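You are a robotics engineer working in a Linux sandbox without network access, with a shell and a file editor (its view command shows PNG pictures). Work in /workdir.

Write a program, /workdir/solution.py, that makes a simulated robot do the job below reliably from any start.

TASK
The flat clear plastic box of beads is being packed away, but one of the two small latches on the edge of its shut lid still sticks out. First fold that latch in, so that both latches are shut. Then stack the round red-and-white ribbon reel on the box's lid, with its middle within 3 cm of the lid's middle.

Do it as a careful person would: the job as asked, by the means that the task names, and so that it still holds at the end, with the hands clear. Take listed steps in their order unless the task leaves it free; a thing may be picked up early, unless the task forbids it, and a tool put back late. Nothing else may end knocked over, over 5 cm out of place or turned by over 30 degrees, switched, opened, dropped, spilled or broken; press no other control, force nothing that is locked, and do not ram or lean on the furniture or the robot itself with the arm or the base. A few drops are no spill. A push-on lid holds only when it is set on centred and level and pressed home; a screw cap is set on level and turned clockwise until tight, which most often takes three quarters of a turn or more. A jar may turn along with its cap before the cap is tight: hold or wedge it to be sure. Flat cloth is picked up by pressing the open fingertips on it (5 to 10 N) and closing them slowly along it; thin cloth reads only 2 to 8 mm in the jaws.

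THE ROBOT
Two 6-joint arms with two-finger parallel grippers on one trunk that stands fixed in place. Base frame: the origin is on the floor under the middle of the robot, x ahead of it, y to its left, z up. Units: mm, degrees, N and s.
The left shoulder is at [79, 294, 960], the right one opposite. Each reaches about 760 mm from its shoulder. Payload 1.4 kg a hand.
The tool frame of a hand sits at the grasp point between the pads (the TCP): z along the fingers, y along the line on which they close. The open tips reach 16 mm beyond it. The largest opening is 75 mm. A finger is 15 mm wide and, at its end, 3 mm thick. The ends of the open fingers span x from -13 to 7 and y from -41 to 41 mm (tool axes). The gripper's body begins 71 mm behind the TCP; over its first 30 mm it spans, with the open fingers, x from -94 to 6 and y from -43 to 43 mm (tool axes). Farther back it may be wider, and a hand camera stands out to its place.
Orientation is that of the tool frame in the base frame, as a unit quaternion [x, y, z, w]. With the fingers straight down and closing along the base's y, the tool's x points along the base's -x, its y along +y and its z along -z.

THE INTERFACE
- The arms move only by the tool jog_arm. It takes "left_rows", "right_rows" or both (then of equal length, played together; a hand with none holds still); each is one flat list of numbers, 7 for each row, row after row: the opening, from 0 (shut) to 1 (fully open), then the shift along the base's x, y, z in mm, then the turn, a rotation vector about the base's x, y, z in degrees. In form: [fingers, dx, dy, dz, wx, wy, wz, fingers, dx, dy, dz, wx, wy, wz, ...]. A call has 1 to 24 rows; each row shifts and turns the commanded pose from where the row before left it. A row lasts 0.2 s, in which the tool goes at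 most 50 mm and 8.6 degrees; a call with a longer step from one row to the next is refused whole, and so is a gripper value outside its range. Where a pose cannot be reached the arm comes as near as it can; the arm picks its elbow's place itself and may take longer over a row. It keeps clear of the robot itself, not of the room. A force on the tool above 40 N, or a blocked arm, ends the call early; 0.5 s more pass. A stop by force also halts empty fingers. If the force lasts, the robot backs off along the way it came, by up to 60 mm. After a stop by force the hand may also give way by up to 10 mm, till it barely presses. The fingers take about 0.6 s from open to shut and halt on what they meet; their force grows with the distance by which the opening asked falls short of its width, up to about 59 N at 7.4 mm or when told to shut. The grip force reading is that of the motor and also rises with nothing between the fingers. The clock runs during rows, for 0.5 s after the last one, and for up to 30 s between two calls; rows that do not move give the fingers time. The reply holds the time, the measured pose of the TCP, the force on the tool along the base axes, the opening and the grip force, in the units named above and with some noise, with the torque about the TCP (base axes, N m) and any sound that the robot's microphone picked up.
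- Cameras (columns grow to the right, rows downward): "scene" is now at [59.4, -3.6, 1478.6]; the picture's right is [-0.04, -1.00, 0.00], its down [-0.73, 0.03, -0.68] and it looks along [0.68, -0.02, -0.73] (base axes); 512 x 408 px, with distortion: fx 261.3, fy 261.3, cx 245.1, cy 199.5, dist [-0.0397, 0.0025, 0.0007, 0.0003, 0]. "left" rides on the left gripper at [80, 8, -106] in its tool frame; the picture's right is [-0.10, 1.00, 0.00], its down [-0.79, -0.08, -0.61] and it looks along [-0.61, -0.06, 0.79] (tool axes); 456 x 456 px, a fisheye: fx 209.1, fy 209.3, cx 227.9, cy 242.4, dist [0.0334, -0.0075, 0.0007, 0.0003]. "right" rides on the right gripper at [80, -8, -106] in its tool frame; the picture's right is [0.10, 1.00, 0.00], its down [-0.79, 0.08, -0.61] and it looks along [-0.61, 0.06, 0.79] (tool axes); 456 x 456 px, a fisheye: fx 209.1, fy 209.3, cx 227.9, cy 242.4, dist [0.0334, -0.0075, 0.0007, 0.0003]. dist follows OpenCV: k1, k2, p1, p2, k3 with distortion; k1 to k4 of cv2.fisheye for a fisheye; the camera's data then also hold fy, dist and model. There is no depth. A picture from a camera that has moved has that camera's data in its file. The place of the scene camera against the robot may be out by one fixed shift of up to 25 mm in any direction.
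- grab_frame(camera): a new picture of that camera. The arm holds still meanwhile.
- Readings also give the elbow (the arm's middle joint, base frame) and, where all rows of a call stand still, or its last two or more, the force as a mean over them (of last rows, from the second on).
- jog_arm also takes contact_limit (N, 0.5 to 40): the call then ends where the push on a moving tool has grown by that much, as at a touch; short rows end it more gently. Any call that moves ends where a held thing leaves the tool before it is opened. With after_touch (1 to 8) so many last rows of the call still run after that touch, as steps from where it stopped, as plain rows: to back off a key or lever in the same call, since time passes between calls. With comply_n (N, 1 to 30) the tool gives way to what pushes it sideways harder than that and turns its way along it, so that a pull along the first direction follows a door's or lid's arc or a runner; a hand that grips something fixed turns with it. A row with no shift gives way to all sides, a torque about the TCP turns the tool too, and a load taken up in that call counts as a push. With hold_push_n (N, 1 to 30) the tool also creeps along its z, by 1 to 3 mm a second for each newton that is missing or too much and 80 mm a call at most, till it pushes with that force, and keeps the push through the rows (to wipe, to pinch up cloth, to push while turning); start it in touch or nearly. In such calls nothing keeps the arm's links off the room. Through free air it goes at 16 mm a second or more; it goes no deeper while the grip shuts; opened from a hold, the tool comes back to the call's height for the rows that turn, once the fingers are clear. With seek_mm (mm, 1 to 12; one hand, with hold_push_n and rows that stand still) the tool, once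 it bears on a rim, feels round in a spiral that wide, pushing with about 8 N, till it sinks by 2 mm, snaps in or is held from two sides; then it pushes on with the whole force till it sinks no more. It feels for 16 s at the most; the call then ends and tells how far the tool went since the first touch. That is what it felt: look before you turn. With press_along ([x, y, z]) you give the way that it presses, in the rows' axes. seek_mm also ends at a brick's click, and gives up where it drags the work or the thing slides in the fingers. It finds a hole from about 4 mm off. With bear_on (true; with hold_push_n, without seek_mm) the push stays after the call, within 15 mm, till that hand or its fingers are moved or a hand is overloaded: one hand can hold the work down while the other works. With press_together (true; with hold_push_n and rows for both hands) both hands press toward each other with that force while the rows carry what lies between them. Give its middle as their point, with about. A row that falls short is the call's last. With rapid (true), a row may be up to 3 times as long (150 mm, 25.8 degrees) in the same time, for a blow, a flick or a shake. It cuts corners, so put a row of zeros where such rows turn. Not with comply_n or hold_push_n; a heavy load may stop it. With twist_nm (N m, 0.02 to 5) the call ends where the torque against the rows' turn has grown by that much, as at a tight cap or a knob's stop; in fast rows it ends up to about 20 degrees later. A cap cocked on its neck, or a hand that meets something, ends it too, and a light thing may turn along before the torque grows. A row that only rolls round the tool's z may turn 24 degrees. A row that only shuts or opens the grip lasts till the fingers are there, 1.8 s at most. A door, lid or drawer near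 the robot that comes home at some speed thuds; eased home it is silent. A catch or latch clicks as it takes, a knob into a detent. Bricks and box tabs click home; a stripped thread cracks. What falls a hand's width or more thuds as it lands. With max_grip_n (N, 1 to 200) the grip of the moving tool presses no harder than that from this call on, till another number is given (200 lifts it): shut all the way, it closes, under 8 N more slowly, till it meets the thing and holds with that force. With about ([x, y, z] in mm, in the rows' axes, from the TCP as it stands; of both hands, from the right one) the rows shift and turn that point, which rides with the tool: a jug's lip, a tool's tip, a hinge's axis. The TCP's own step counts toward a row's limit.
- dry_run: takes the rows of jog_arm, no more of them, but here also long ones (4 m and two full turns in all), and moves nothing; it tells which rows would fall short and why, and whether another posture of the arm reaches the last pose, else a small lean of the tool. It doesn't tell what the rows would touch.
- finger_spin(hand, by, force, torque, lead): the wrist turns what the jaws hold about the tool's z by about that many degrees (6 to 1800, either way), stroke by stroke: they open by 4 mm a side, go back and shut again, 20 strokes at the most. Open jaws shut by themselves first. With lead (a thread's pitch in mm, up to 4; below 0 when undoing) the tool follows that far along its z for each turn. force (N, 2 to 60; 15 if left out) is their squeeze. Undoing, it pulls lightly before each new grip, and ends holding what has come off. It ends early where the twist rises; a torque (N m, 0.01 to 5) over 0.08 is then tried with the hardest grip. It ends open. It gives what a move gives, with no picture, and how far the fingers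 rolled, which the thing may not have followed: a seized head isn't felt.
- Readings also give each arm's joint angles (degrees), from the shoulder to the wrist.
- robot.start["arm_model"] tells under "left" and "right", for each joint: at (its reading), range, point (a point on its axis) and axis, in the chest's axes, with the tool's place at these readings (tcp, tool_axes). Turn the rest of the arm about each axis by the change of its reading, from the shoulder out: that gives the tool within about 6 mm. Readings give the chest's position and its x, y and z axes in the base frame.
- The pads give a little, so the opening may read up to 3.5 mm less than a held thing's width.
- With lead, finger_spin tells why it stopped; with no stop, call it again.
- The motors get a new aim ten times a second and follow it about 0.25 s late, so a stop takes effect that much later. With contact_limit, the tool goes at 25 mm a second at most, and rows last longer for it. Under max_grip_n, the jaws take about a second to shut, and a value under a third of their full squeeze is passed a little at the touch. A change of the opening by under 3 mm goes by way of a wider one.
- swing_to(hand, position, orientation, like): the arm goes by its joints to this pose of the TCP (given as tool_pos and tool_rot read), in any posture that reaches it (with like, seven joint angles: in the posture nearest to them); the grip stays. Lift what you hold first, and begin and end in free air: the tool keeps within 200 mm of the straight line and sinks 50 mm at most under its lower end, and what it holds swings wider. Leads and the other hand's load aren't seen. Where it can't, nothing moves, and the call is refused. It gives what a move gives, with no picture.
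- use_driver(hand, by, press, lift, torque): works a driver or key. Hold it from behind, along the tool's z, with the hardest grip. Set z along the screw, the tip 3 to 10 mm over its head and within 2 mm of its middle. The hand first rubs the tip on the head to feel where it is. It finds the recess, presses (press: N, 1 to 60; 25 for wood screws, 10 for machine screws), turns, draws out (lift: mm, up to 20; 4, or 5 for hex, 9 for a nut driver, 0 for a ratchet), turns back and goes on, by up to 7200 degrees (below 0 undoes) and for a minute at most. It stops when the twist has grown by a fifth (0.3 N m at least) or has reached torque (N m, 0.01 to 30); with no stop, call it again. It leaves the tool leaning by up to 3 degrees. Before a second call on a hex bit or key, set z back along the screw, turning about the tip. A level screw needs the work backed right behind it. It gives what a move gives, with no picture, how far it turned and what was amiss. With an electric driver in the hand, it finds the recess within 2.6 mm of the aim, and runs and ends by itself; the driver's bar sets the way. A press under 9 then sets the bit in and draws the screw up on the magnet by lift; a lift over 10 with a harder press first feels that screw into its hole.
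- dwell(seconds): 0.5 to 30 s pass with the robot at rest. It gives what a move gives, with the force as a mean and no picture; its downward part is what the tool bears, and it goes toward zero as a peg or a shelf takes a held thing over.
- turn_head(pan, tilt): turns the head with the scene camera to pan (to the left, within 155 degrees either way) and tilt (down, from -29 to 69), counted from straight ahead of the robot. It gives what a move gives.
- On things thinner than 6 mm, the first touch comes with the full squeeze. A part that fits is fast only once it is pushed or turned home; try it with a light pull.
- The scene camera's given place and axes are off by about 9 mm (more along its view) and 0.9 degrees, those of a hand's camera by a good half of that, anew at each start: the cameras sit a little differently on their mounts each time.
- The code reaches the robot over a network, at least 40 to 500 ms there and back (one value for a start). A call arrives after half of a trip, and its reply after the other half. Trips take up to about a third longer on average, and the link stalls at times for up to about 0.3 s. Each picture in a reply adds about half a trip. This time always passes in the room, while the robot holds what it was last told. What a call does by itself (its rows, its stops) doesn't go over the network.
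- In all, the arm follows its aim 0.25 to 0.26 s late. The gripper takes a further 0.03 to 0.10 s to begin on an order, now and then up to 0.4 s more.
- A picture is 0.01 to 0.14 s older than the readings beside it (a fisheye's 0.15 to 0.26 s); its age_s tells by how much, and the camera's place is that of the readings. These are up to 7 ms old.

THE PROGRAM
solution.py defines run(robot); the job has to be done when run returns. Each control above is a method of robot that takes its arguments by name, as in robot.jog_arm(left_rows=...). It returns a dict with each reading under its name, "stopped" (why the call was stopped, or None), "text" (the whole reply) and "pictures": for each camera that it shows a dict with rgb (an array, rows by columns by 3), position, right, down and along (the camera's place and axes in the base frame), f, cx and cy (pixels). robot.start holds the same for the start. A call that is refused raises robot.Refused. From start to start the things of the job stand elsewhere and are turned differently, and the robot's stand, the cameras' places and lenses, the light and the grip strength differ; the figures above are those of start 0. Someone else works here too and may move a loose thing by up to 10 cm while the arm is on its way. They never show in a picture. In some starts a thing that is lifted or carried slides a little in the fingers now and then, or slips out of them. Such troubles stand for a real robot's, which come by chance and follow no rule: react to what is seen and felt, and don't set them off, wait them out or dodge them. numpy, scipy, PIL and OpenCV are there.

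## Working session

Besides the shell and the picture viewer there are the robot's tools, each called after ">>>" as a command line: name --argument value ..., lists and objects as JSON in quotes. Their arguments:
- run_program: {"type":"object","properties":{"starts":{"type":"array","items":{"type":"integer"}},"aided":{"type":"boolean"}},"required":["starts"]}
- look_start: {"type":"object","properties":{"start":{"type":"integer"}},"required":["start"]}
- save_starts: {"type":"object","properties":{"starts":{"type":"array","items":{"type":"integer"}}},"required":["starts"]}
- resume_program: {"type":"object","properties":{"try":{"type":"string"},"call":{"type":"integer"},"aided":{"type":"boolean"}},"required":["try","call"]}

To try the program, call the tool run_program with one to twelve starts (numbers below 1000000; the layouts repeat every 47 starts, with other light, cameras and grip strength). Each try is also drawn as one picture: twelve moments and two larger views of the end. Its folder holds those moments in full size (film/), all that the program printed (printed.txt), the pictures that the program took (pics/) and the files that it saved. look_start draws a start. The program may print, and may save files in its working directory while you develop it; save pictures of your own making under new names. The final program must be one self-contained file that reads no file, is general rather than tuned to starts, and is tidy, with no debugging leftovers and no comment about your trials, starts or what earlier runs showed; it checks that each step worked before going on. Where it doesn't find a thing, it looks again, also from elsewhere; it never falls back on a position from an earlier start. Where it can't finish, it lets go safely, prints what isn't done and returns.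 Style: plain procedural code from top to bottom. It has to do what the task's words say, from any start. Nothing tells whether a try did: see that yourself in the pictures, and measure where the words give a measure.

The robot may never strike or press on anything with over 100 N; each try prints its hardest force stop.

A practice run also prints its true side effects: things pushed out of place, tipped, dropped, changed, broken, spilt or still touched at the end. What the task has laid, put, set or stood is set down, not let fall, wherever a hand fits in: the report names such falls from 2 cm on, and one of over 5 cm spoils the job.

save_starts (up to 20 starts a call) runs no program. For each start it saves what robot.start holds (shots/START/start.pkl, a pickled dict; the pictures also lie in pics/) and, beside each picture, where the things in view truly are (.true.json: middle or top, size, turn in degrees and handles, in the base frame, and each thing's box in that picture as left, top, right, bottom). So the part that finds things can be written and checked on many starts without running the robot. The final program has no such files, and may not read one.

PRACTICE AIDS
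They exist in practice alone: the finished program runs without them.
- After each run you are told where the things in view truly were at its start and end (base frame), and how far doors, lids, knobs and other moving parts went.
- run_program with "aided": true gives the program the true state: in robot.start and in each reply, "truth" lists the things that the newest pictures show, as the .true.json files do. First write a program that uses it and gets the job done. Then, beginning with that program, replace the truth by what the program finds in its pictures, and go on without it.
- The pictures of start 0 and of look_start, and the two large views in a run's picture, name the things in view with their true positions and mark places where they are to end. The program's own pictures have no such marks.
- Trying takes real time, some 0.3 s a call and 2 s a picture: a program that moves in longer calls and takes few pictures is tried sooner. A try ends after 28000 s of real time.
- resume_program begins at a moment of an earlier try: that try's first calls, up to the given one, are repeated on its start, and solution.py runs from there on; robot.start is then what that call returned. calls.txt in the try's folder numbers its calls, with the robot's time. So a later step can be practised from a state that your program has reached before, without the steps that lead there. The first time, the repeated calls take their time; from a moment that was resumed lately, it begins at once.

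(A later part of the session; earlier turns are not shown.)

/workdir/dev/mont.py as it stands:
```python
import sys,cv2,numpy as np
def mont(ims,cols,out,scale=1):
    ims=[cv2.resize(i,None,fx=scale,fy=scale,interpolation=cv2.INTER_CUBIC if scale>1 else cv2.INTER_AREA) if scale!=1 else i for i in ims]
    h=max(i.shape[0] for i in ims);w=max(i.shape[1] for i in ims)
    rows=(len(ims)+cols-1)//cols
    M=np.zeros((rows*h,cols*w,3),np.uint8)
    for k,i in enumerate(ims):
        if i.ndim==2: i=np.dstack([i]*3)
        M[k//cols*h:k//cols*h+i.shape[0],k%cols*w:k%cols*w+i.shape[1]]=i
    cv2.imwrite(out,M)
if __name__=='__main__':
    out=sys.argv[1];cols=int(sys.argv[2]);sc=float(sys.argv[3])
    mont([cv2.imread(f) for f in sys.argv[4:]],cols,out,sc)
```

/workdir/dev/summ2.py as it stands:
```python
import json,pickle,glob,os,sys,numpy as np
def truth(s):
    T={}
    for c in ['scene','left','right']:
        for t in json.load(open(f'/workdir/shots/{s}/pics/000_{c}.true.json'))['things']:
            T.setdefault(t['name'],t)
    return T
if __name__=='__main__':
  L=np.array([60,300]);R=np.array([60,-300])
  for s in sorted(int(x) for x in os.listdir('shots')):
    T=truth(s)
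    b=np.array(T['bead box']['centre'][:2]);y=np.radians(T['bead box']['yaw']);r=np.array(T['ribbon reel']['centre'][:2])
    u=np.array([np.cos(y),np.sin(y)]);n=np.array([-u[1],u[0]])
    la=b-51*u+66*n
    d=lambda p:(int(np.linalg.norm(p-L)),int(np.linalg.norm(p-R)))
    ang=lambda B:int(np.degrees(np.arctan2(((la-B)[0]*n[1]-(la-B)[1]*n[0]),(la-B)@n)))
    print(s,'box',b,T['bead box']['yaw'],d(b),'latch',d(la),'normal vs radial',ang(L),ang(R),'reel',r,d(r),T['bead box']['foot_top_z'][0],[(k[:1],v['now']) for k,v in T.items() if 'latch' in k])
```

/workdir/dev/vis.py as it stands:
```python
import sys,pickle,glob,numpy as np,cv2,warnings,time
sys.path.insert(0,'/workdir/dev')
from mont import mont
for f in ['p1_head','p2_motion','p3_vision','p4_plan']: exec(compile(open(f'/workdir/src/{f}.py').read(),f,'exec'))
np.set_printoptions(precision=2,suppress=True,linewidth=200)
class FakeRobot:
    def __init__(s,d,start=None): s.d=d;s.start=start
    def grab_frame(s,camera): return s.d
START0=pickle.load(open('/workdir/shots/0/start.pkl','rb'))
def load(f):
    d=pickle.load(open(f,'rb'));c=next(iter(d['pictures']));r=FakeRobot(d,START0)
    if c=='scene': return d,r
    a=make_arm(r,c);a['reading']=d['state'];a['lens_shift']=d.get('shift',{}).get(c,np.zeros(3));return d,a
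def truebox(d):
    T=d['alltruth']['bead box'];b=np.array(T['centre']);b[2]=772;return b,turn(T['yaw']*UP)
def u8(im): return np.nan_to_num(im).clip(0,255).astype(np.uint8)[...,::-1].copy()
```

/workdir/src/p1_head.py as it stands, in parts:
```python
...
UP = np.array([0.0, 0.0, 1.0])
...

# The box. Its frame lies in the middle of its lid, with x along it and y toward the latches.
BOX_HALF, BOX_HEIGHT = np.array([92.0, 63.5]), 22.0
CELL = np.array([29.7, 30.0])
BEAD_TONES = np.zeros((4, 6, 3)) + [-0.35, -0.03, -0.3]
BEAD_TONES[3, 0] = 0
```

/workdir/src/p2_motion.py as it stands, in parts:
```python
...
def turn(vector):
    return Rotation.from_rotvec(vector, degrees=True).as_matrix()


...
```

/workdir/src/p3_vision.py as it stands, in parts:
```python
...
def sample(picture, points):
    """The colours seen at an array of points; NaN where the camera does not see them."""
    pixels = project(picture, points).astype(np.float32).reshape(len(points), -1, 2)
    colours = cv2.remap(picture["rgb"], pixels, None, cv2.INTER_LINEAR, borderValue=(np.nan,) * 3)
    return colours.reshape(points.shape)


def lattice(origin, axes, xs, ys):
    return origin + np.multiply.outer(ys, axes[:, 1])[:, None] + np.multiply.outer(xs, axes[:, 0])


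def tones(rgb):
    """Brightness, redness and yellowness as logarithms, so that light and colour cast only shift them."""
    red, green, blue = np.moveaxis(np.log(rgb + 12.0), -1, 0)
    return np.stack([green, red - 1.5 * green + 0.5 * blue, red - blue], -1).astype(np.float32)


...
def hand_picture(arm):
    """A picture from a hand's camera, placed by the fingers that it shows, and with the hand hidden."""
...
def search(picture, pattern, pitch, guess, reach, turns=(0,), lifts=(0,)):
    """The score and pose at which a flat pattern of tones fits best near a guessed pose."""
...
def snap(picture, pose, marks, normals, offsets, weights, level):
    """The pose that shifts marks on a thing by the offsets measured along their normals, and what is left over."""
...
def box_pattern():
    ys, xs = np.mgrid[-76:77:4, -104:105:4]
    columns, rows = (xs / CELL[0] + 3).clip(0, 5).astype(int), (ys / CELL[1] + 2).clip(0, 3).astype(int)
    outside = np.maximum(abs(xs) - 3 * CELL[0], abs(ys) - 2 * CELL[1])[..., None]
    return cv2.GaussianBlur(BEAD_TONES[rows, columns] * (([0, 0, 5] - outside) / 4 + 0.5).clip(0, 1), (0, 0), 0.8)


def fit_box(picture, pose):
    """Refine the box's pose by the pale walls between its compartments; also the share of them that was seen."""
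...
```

View /tmp/a.png

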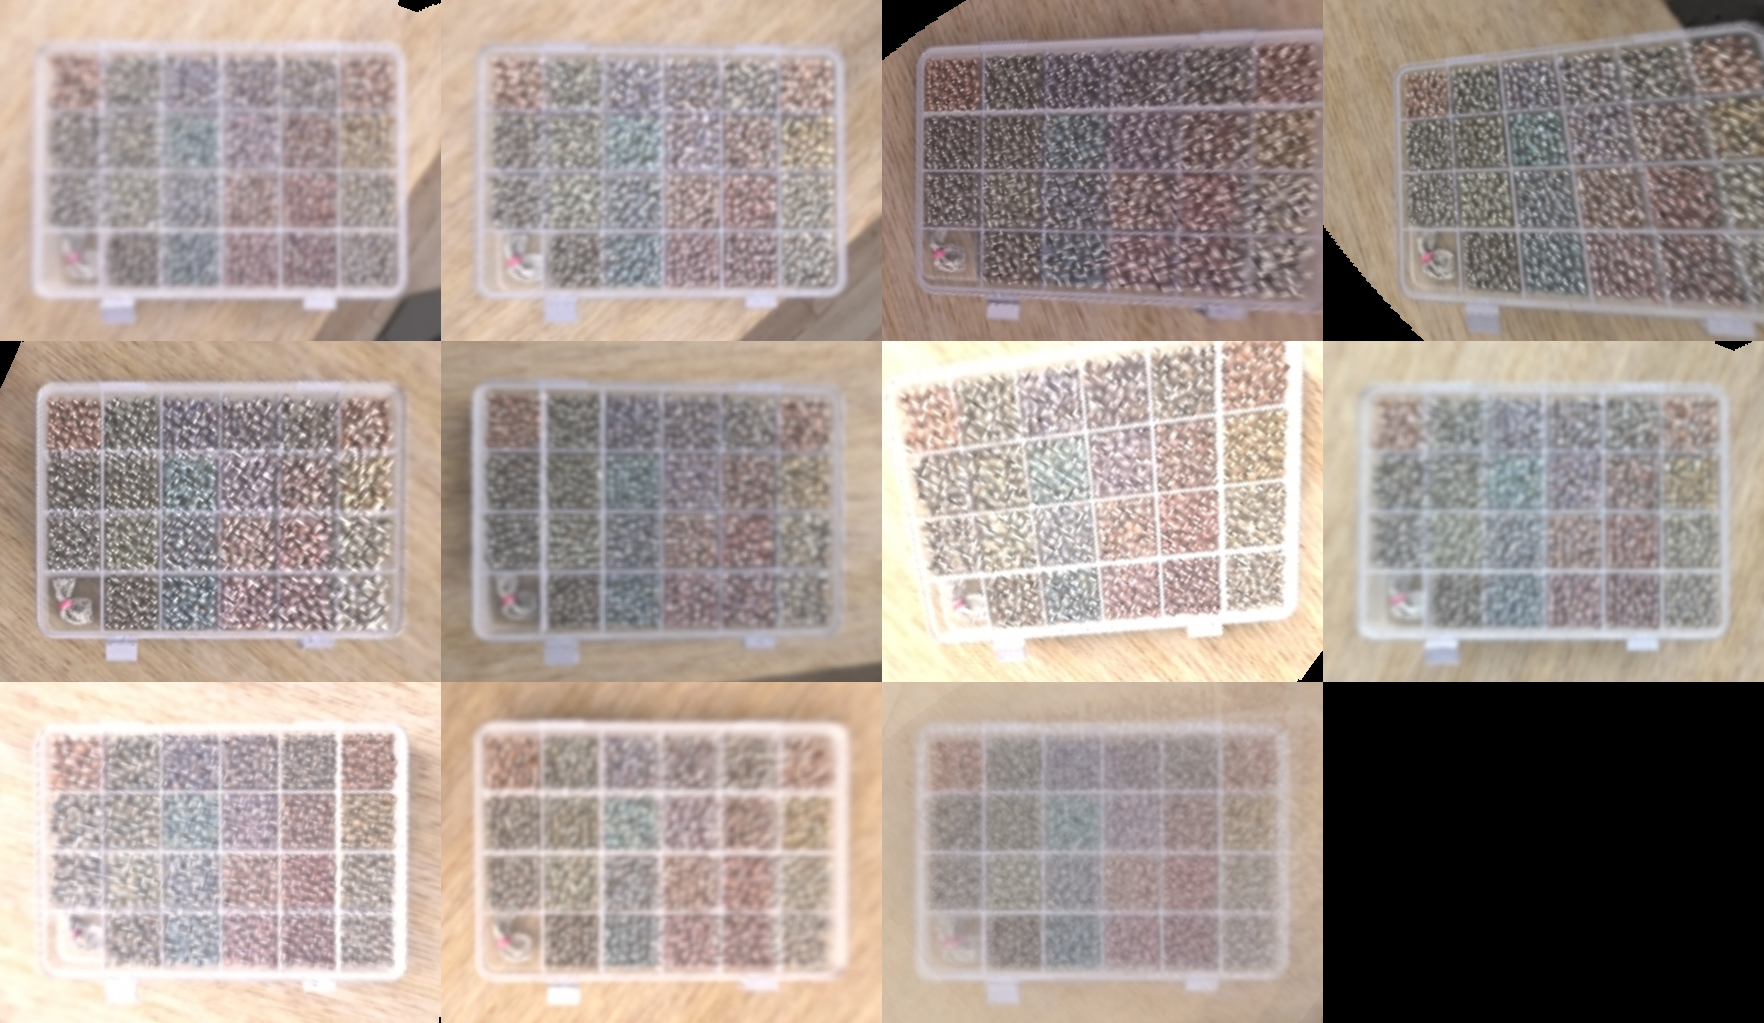

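```bash
cd /workdir/dev; python3 - <<'E'
from vis import *
from summ2 import truth
import os
V=np.load('/tmp/V.npy')[[0,1,4,5,7,9]];m=np.nanmean(V,0);T=tones(m)
xs=np.arange(-110,110.1,.25);ys=np.arange(-85,85.1,.25)
tab=np.nanmedian(T[(abs(ys)>70)][:,xs<40].reshape(-1,3),0);print(tab)
C=np.array([[T[abs(ys-(r-1.5)*30)<14][:,abs(xs-(c-2.5)*29.7)<14].mean((0,1))-tab for c in range(6)] for r in range(4)])
for k in range(3): print(np.round(C[...,k]*100).astype(int).tolist())
im=u8((m-80)*1.7);im=cv2.resize(im,None,fx=2,fy=2)
for x in range(-110,111,10):
    for y in range(-80,81,10): cv2.circle(im,(int((x+110)*8+1),int((y+85)*8+1)),1,(0,200,0),-1)
cv2.imwrite('/tmp/a.png',im)
px=m[abs(ys)<28].mean(0)[:,2];py=m[:,abs(xs)<35].mean(1)[:,2]
from scipy.signal import find_peaks
print(xs[find_peaks(px,prominence=8)[0]],ys[find_peaks(py,prominence=8)[0]])
L=[];R=[];H=[]
for s in os.listdir('../shots'):
    t=truth(s);B=turn(t['bead box']['yaw']*UP);c=np.array(t['bead box']['centre'])
    if 'left bead box latch' in t: L.append((t['left bead box latch']['pivot']-c)@B)
    if 'right bead box latch' in t: R.append((t['right bead box latch']['pivot']-c)@B)
    if 'bead box lid' in t: H.append((t['bead box lid']['centre']-c)@B)
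print(np.mean(L,0),np.mean(R,0),np.mean(H,0),len(L),len(R))
E
```

```text
[5.26 0.05 0.24]
[[-18, -19, -19, -19, -17, -13], [-23, -21, -15, -17, -22, -11], [-20, -15, -18, -18, -23, -10], [-7, -26, -20, -21, -23, -11]]
[[5, -3, 1, 2, 0, 5], [-1, -3, -8, 4, 5, -1], [-1, -4, -2, 5, 9, -2], [1, -1, -5, 8, 6, -1]]
[[-8, -19, -25, -21, -18, -9], [-18, -19, -31, -23, -14, -8], [-20, -19, -27, -14, -11, -16], [-15, -19, -30, -16, -16, -18]]
[-90.75 -59.25 -29.75   0.    29.75  59.25  90.  ] [-61.75 -30.     0.    30.    62.  ]
[-50.43  64.45  12.  ] [50.56 64.39 12.  ] [-0.02 -0.59 12.  ] 7 7
```

View /tmp/a.png

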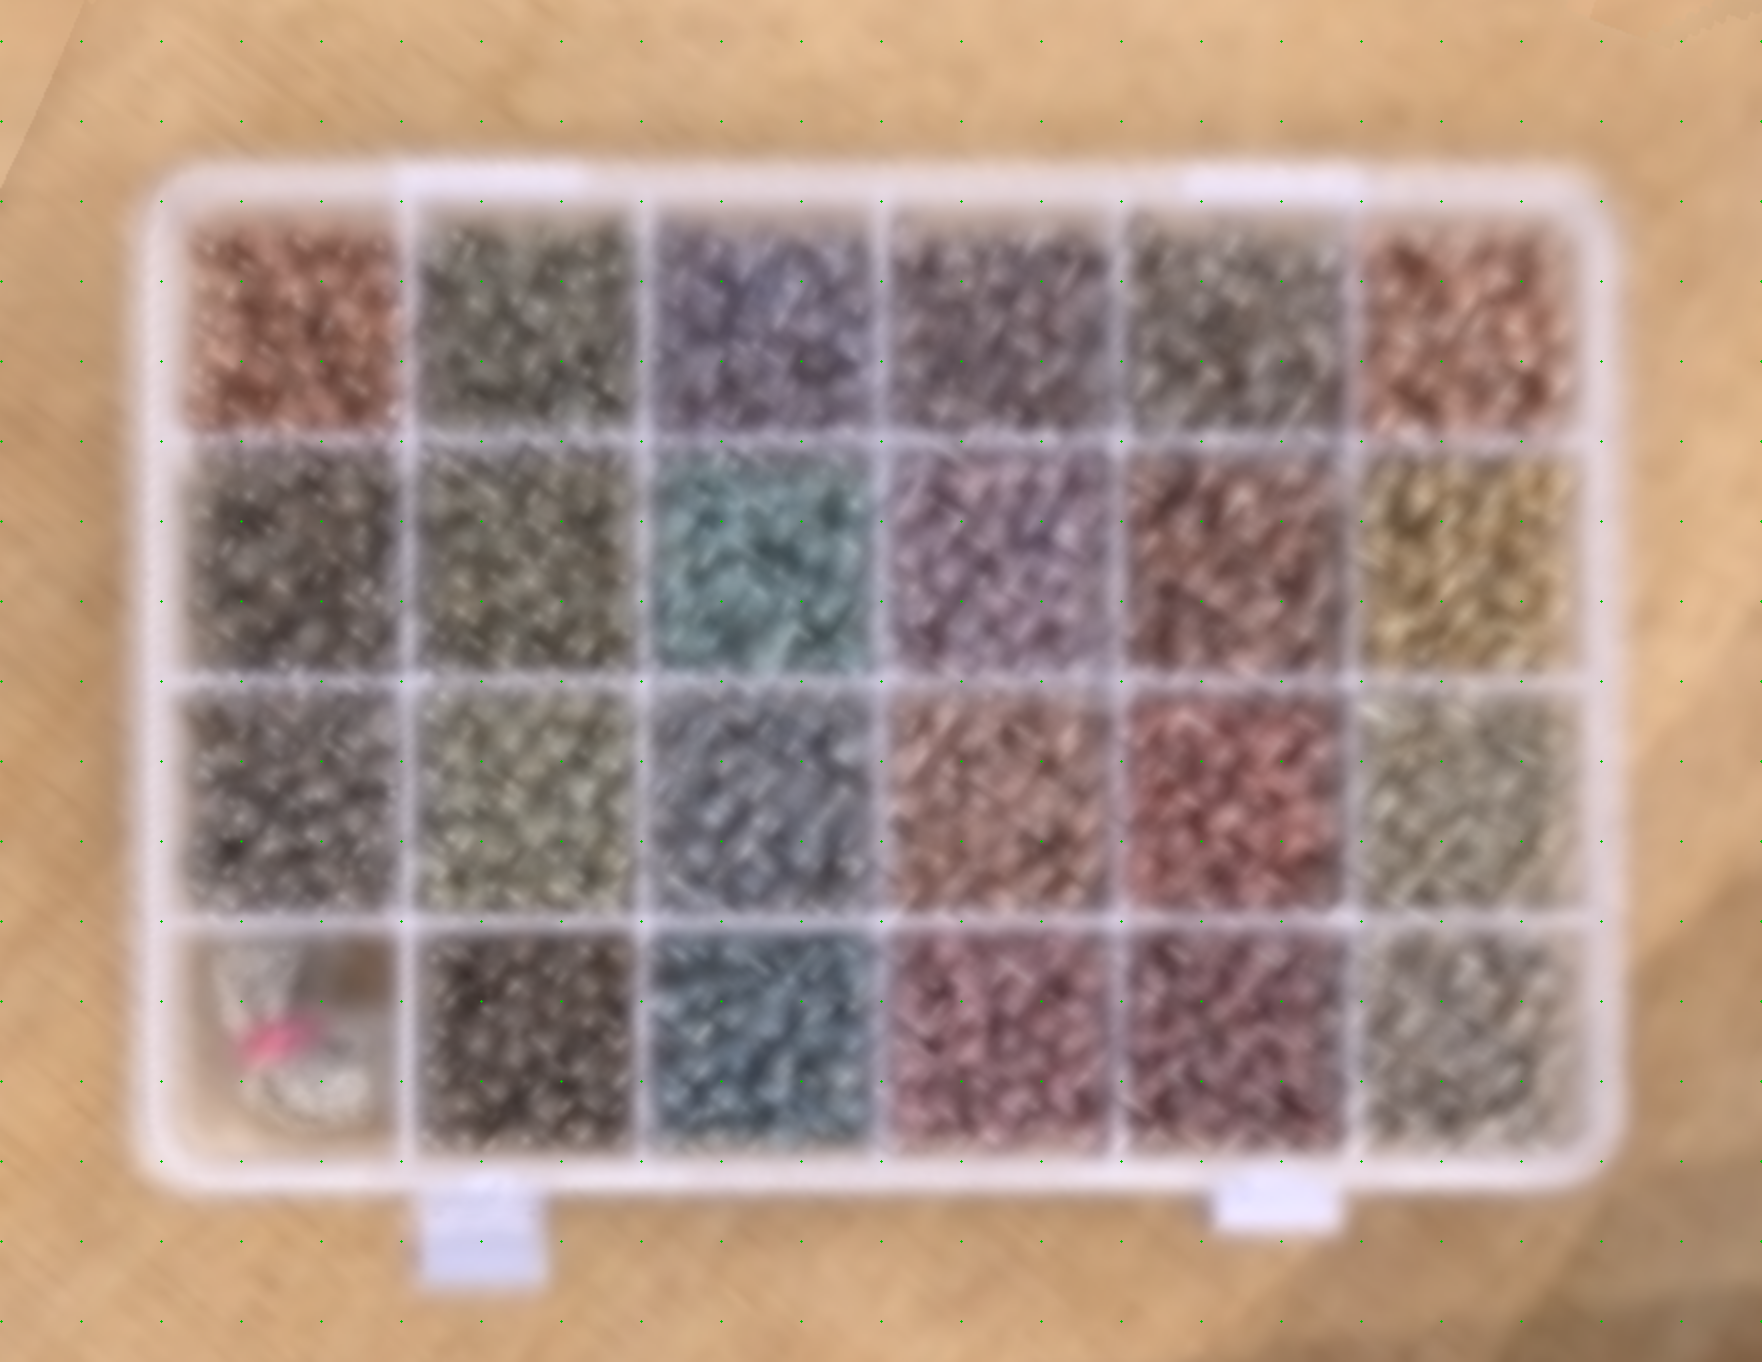

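```bash
cd /workdir; python3 - <<'E'
s=open('src/p1_head.py').read()
i=s.index('# The box.')
s=s[:i]+'''# The box. Its frame lies in the middle of its lid, with x along it and y toward the latches.
BOX_HALF, BOX_HEIGHT = np.array([93.0, 64.5]), 23.0
CELL = np.array([30.25, 30.55])
# Brightness, redness and yellowness of its compartments against the table.
BEAD_TONES = 0.01 * np.dstack([
    [[-18, -19, -19, -19, -17, -13], [-23, -21, -15, -17, -22, -11],
     [-20, -15, -18, -18, -23, -10], [-7, -26, -20, -21, -23, -11]],
    [[5, -3, 1, 2, 0, 5], [-1, -3, -8, 4, 5, -1], [-1, -4, -2, 5, 9, -2], [1, -1, -5, 8, 6, -1]],
    [[-8, -19, -25, -21, -18, -9], [-18, -19, -31, -23, -14, -8],
     [-20, -19, -27, -14, -11, -16], [-15, -19, -30, -16, -16, -18]]])
'''
open('src/p1_head.py','w').write(s)
E
cat > dev/tb.py <<'E'
from vis import *
ims=[];V=[]
for s in [0,1,10,3,4,5,6,7,8,9]:
    fs=sorted(glob.glob(f'/workdir/runs/014_start{s}/g*.pkl'));cal={}
    for f in fs[1:]:
        d,a=load(f);hand_picture(a)
        if a['clarity']>cal.get(a['side'],(-2,))[0]: cal[a['side']]=a['clarity'],a['lens_shift']
    for f in fs[1:(2 if s==8 else 4)]:
        d,a=load(f);a['clarity'],a['lens_shift']=cal[a['side']];t0=time.time();p=hand_picture(a);g=truebox(d)
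        sc,pose=search(p,box_pattern(),4,(g[0]-6*UP,g[1]),40,(-6,-3,0,3,6),(-.1,-.05,0,.05,.1,.15));pose=pose[0]+6*UP,pose[1]
        sc2,_=search(p,box_pattern(),4,(g[0]-6*UP,g[1]),40,180+np.array((-6,-3,0,3,6)),(-.1,-.05,0,.05,.1,.15))
        pose2,q=fit_box(p,pose)
        print(s,'sc %.2f %.2f q %.2f'%(sc,sc2,q),pose[0]-g[0],pose2[0]-g[0],Rotation.from_matrix(pose2[1]@g[1].T).as_rotvec(degrees=True),round(time.time()-t0,1))
        v=sample(p,lattice(pose2[0]-1*pose2[1][:,2],pose2[1],np.arange(-105,105.1,.7),np.arange(-70,85.1,.7)));im=u8(v)
        for x in(-58.5,-42.5,42.5,58.5):
            for y in(64.5,76): cv2.circle(im,(round((x+105)/.7),round((y+70)/.7)),1,(0,160,0),-1)
        ims.append(im)
mont(ims,6,'/tmp/a.png')
E
python3 dev/tb.py
```

```text
0 sc 0.74 0.36 q 0.99 [ -6.72   7.48 -11.93] [-7.6   6.57 -8.29] [ 5.38  1.7  -3.34] 0.5
0 sc 0.69 0.31 q 0.97 [15.05  1.68  9.36] [13.56 -0.59 16.22] [ 4.76 -1.05 -3.18] 0.5
0 sc 0.67 0.34 q 0.87 [15.06  1.69  7.89] [13.33 -2.58 16.61] [ 5.19 -1.37 -3.11] 0.5
1 sc 0.77 0.38 q 0.91 [0. 0. 0.] [-1.63 -1.8   4.52] [ 1.74 -0.21 -2.82] 0.5
1 sc 0.74 0.34 q 1.00 [ 8.08 -3.84  0.  ] [ 6.96 -6.12  1.75] [-0.84 -0.85 -3.26] 0.5
1 sc 0.74 0.33 q 0.97 [10.54 -6.99  0.  ] [ 8.29 -7.78  4.49] [-0.64 -1.23 -3.01] 0.5
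10 sc 0.75 0.40 q 0.95 [12.36 -3.58 21.44] [14.42 -2.5  14.74] [-1.1  -2.72  2.92] 0.5
10 sc 0.73 0.42 q 0.97 [ 9.3   4.1  17.27] [10.48  4.36 12.58] [-0.9  -1.92  3.16] 0.5
10 sc 0.73 0.45 q 1.00 [ 9.26  4.09 14.3 ] [ 8.66  5.01 12.2 ] [-1.09 -2.07  3.21] 0.5
3 sc 0.60 0.33 q 1.00 [ 8.82 -1.49  0.  ] [ 3.05 -0.88 14.96] [-0.67 -3.92 -2.18] 0.5
3 sc 0.68 0.33 q 1.00 [ 4.07  6.15 -9.26] [ 4.32  4.28 -0.51] [-1.57 -1.65 -2.54] 0.5
3 sc 0.72 0.31 q 0.97 [ 4.08  6.09 -7.76] [3.43 6.94 0.18] [-1.63 -1.43 -2.32] 0.5
4 sc 0.73 0.38 q 0.81 [ 1.94 -5.01 11.37] [ 3.87 -4.37  1.  ] [-4.82 -7.79 -0.73] 0.5
4 sc 0.70 0.31 q 0.81 [ 1.73 -4.07  9.17] [ 1.83 -4.32  8.85] [-1.41 -0.74 -1.21] 0.5
4 sc 0.68 0.30 q 0.97 [ 1.77 -4.01  7.54] [ 2.   -1.78  8.1 ] [-1.43 -0.98 -0.94] 0.4
5 sc 0.78 0.37 q 0.97 [7.96 0.84 0.  ] [ 8.64 -0.35  3.95] [ 3.08 -2.    0.65] 0.6
5 sc 0.76 0.33 q 1.00 [ 0.91 -7.51  9.24] [ 3.96 -8.39  2.2 ] [-1.47 -2.27  0.41] 0.5
5 sc 0.76 0.34 q 0.95 [ 1.28 -7.24  7.69] [ 3.33 -7.23  4.23] [-1.55 -2.09  0.52] 0.5
6 sc 0.61 0.32 q 1.00 [-11.27   0.99   0.  ] [-9.93  0.45  1.73] [ 0.35  1.83 -0.7 ] 0.5
6 sc 0.71 0.38 q 0.58 [ 2.57 14.09 15.  ] [ 1.49 14.57 14.37] [ 2.76 -1.12 -2.02] 0.5
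6 sc 0.65 0.38 q 0.47 [ 8.97 14.17  6.03] [ 2.53 12.25 13.4 ] [ 2.4  -1.19 -2.2 ] 0.5
7 sc 0.81 0.35 q 1.00 [-3.73  1.43  0.  ] [-1.95 -0.01  1.77] [ 0.79  1.37 -0.63] 0.5
7 sc 0.76 0.32 q 0.92 [1.43 3.73 0.  ] [2.35 2.2  0.36] [ 0.12  1.01 -0.85] 0.5
7 sc 0.74 0.32 q 0.84 [1.43 3.73 0.  ] [3.19 2.05 0.7 ] [ 0.07  0.87 -0.69] 0.5
8 sc 0.72 0.38 q 1.00 [-1.24 -3.8   0.  ] [-2.82 -4.09  6.29] [-0.86 -1.69 -0.65] 0.5
9 sc 0.72 0.33 q 1.00 [-5.65 -9.03 11.36] [-4.76 -7.54  8.86] [-3.93 -2.44  5.21] 0.5
9 sc 0.69 0.39 q 0.99 [ 7.65 -0.43 21.05] [ 8.65 -1.82 21.38] [-4.2  -1.31  3.61] 0.5
9 sc 0.60 0.38 q 0.96 [15.43 -3.44 16.93] [ 7.99  0.53 22.45] [-4.15 -1.21  3.65] 0.5
```

View /tmp/a.png

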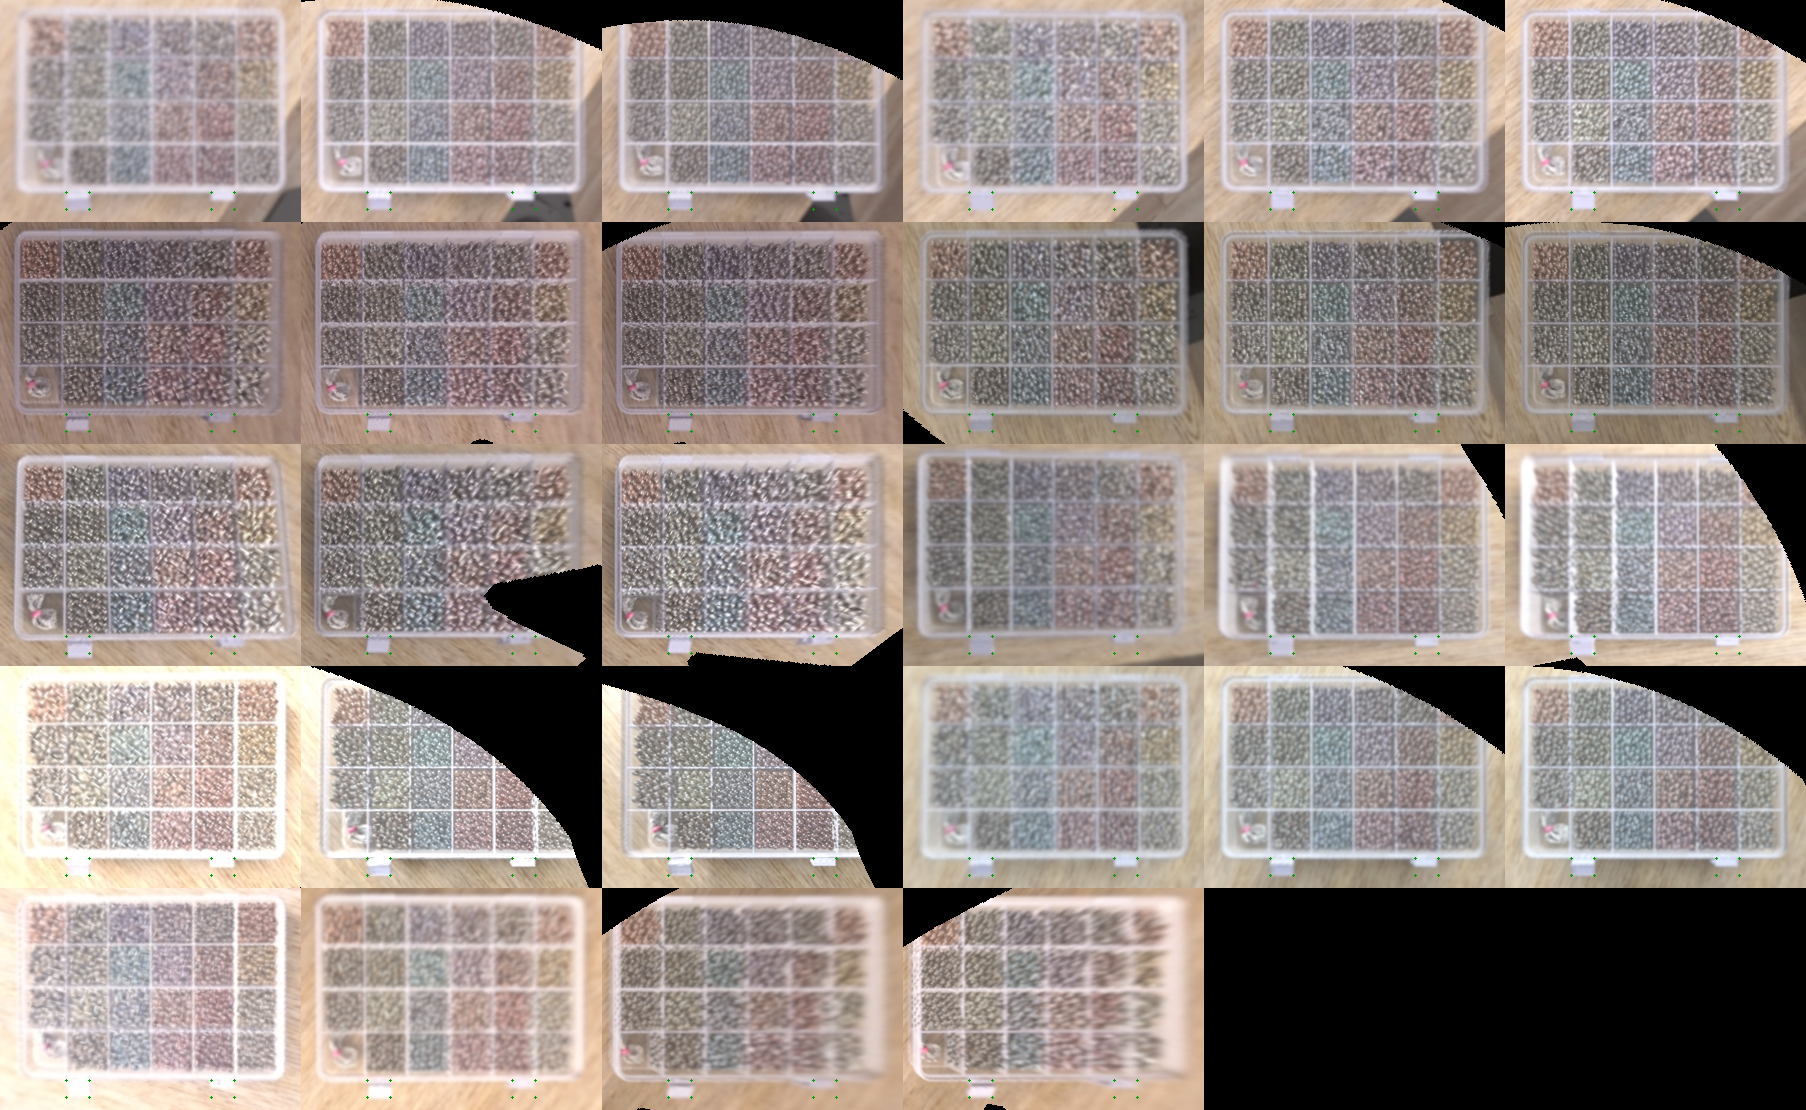

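```bash
cd /workdir; cat >> src/p1_head.py <<'E'

# The reel. Its frame lies in the middle of its top.
REEL_RADIUS, REEL_HEIGHT, RING_RADIUS = 36.0, 16.0, 29.2
E
cat >> src/p3_vision.py <<'E'


def reel_pattern(pitch, blur):
    line = np.arange(-42, 42.1, pitch)
    radius = np.hypot(*np.meshgrid(line, line))[..., None]
    ring = ((2.7 - abs(radius - RING_RADIUS)) / pitch + 0.5).clip(0, 1)
    return cv2.GaussianBlur((radius < REEL_RADIUS) * [0.15, 0, -0.15] + ring * [-0.8, 0.8, 0.8], (0, 0), blur / pitch)


def fit_reel(picture, pose, level):
    """Refine the reel's pose by the red ring on its top; also the share of the ring that was seen."""
    normals = turn(np.outer(np.arange(0, 360, 7.5), UP))[:, 0]
    marks = RING_RADIUS * normals
    for reach in 6, 3, 2:
        steps = np.arange(-reach - 4.5, reach + 4.55, 0.1)
        strips = marks[:, None] + steps[:, None] * normals[:, None]
        green = np.sqrt(sample(picture, pose[0] + strips @ pose[1].T)[..., 1])
        edges = green[:, :-12] - green[:, 12:]
        bands = np.nan_to_num(np.sqrt(np.maximum(edges[:, 12:-66], 0) * np.maximum(-edges[:, 66:-12], 0)))
        bands = ndimage.gaussian_filter1d(bands, 3, axis=1)
        weights = (bands.max(1) / 0.3).clip(0, 1)
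        pose, misfit = snap(picture, pose, marks, normals, steps[45 + bands.argmax(1)], weights, level)
    return pose, ((misfit < 0.7) * weights).mean()
E
cat > dev/tr.py <<'E'
from vis import *
ims=[];V=[]
for s in [0,1,10,3,4,5,6,7,8,9]:
    fs=sorted(glob.glob(f'/workdir/runs/014_start{s}/g*.pkl'));cal={}
    for f in fs[1:]:
        d,a=load(f);hand_picture(a)
        if a['clarity']>cal.get(a['side'],(-2,))[0]: cal[a['side']]=a['clarity'],a['lens_shift']
    for f in fs[(2 if s==8 else 4):]:
        d,a=load(f);a['clarity'],a['lens_shift']=cal[a['side']];t0=time.time();p=hand_picture(a);g=np.array(d['alltruth']['ribbon reel']['centre'])+8*UP,np.eye(3)
        sc,pose=search(p,reel_pattern(2,2),2,g,130,(0,),np.arange(-.2,.21,.05))
        pose2,q=fit_reel(p,pose,UP)
        print(s,'sc %.2f q %.2f'%(sc,q),pose[0]-g[0],pose2[0]-g[0],Rotation.from_matrix(pose2[1]@g[1].T).as_rotvec(degrees=True),round(time.time()-t0,1))
        v=sample(p,lattice(pose2[0],pose2[1],np.arange(-45,45.1,.3),np.arange(-45,45.1,.3)));im=u8(v);V.append(v)
        for r in(29.2,36):
            for an in np.arange(0,6.28,.3): cv2.circle(im,(round(150+r*np.cos(an)/.3),round(150+r*np.sin(an)/.3)),1,(0,200,0),-1)
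        ims.append(im)
mont(ims,6,'/tmp/a.png')
m=np.nanmedian(V,0);r=np.hypot(*np.mgrid[-150:151,-150:151])*.3
print([(x,int(m[abs(r-x)<.25,1].mean())) for x in np.arange(24,39,.5).tolist()])
E
python3 dev/tr.py
```

```text
0 sc 0.60 q 1.00 [ 3.8   4.19 -5.63] [-0.8   3.46 -2.06] [ 2.25  1.41 -1.38] 0.3
0 sc 0.51 q 1.00 [2. 4. 0.] [0.97 2.74 0.44] [ 2.22  0.96 -1.79] 0.3
1 sc 0.40 q 0.52 [-37.35  16.7   19.12] [-31.36  14.14  17.33] [ 0.3  -1.93  0.22] 0.4
10 sc 0.58 q 1.00 [-4.22  4.95 12.01] [1.65 8.77 6.87] [ 2.94 -1.05  1.5 ] 0.3
10 sc 0.45 q 1.00 [1.78 6.82 8.38] [1.73 6.65 8.01] [ 3.15 -1.2   4.71] 0.3
3 sc 0.78 q 1.00 [0. 0. 0.] [ 0.36 -0.54  0.08] [-2.01  0.29 -0.37] 0.3
3 sc 0.70 q 1.00 [ 4. -2.  0.] [ 0.94 -2.09  2.22] [-2.06  0.11  0.87] 0.3
4 sc 0.53 q 1.00 [-3.53  6.43 16.65] [ 2.47 10.65 12.6 ] [ 1.76 -2.8  -0.36] 0.3
4 sc 0.42 q 1.00 [-5.42  5.88 15.27] [ 0.65 10.33 12.65] [ 1.79 -2.92  0.58] 0.3
5 sc 0.50 q 1.00 [ 7.63  3.78 -4.76] [ 3.49  1.65 -2.75] [-1.83  0.55  1.01] 0.3
5 sc 0.36 q 1.00 [13.57  4.11 -5.97] [ 5.23  0.53 -3.38] [-1.9   0.23 -0.97] 0.3
6 sc 0.76 q 1.00 [1.14 5.34 7.87] [4.49 6.81 3.87] [ 0.82 -2.77 -0.6 ] 0.3
6 sc 0.77 q 1.00 [0.92 5.27 6.14] [2.59 6.92 3.55] [ 0.85 -3.   -1.  ] 0.3
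7 sc 0.82 q 1.00 [0. 4. 0.] [ 1.1   4.11 -1.71] [ 2.72 -0.64  1.87] 0.3
7 sc 0.74 q 1.00 [2. 4. 0.] [ 1.27  2.9  -0.3 ] [ 2.46 -0.39 -0.78] 0.3
8 sc 0.52 q 1.00 [6.11 9.57 9.89] [ 4.52  9.28 10.3 ] [ 0.03 -2.61  0.67] 0.3
8 sc 0.24 q 0.36 [-12.36 -11.04   9.82] [-5.12 -2.88  7.93] [ 1.97  0.5  15.28] 0.3
9 sc 0.64 q 1.00 [2. 8. 0.] [0.53 6.29 1.89] [ 2.7  -0.44  0.4 ] 0.3
9 sc 0.46 q 0.83 [-4. 10.  0.] [-6.76  9.4   0.28] [ 2.75 -0.82  5.79] 0.3
[(24.0, 213), (24.5, 208), (25.0, 200), (25.5, 189), (26.0, 172), (26.5, 149), (27.0, 125), (27.5, 101), (28.0, 82), (28.5, 69), (29.0, 63), (29.5, 63), (30.0, 69), (30.5, 83), (31.0, 104), (31.5, 127), (32.0, 151), (32.5, 171), (33.0, 185), (33.5, 194), (34.0, 198), (34.5, 197), (35.0, 193), (35.5, 186), (36.0, 176), (36.5, 162), (37.0, 150), (37.5, 140), (38.0, 133), (38.5, 128)]
```

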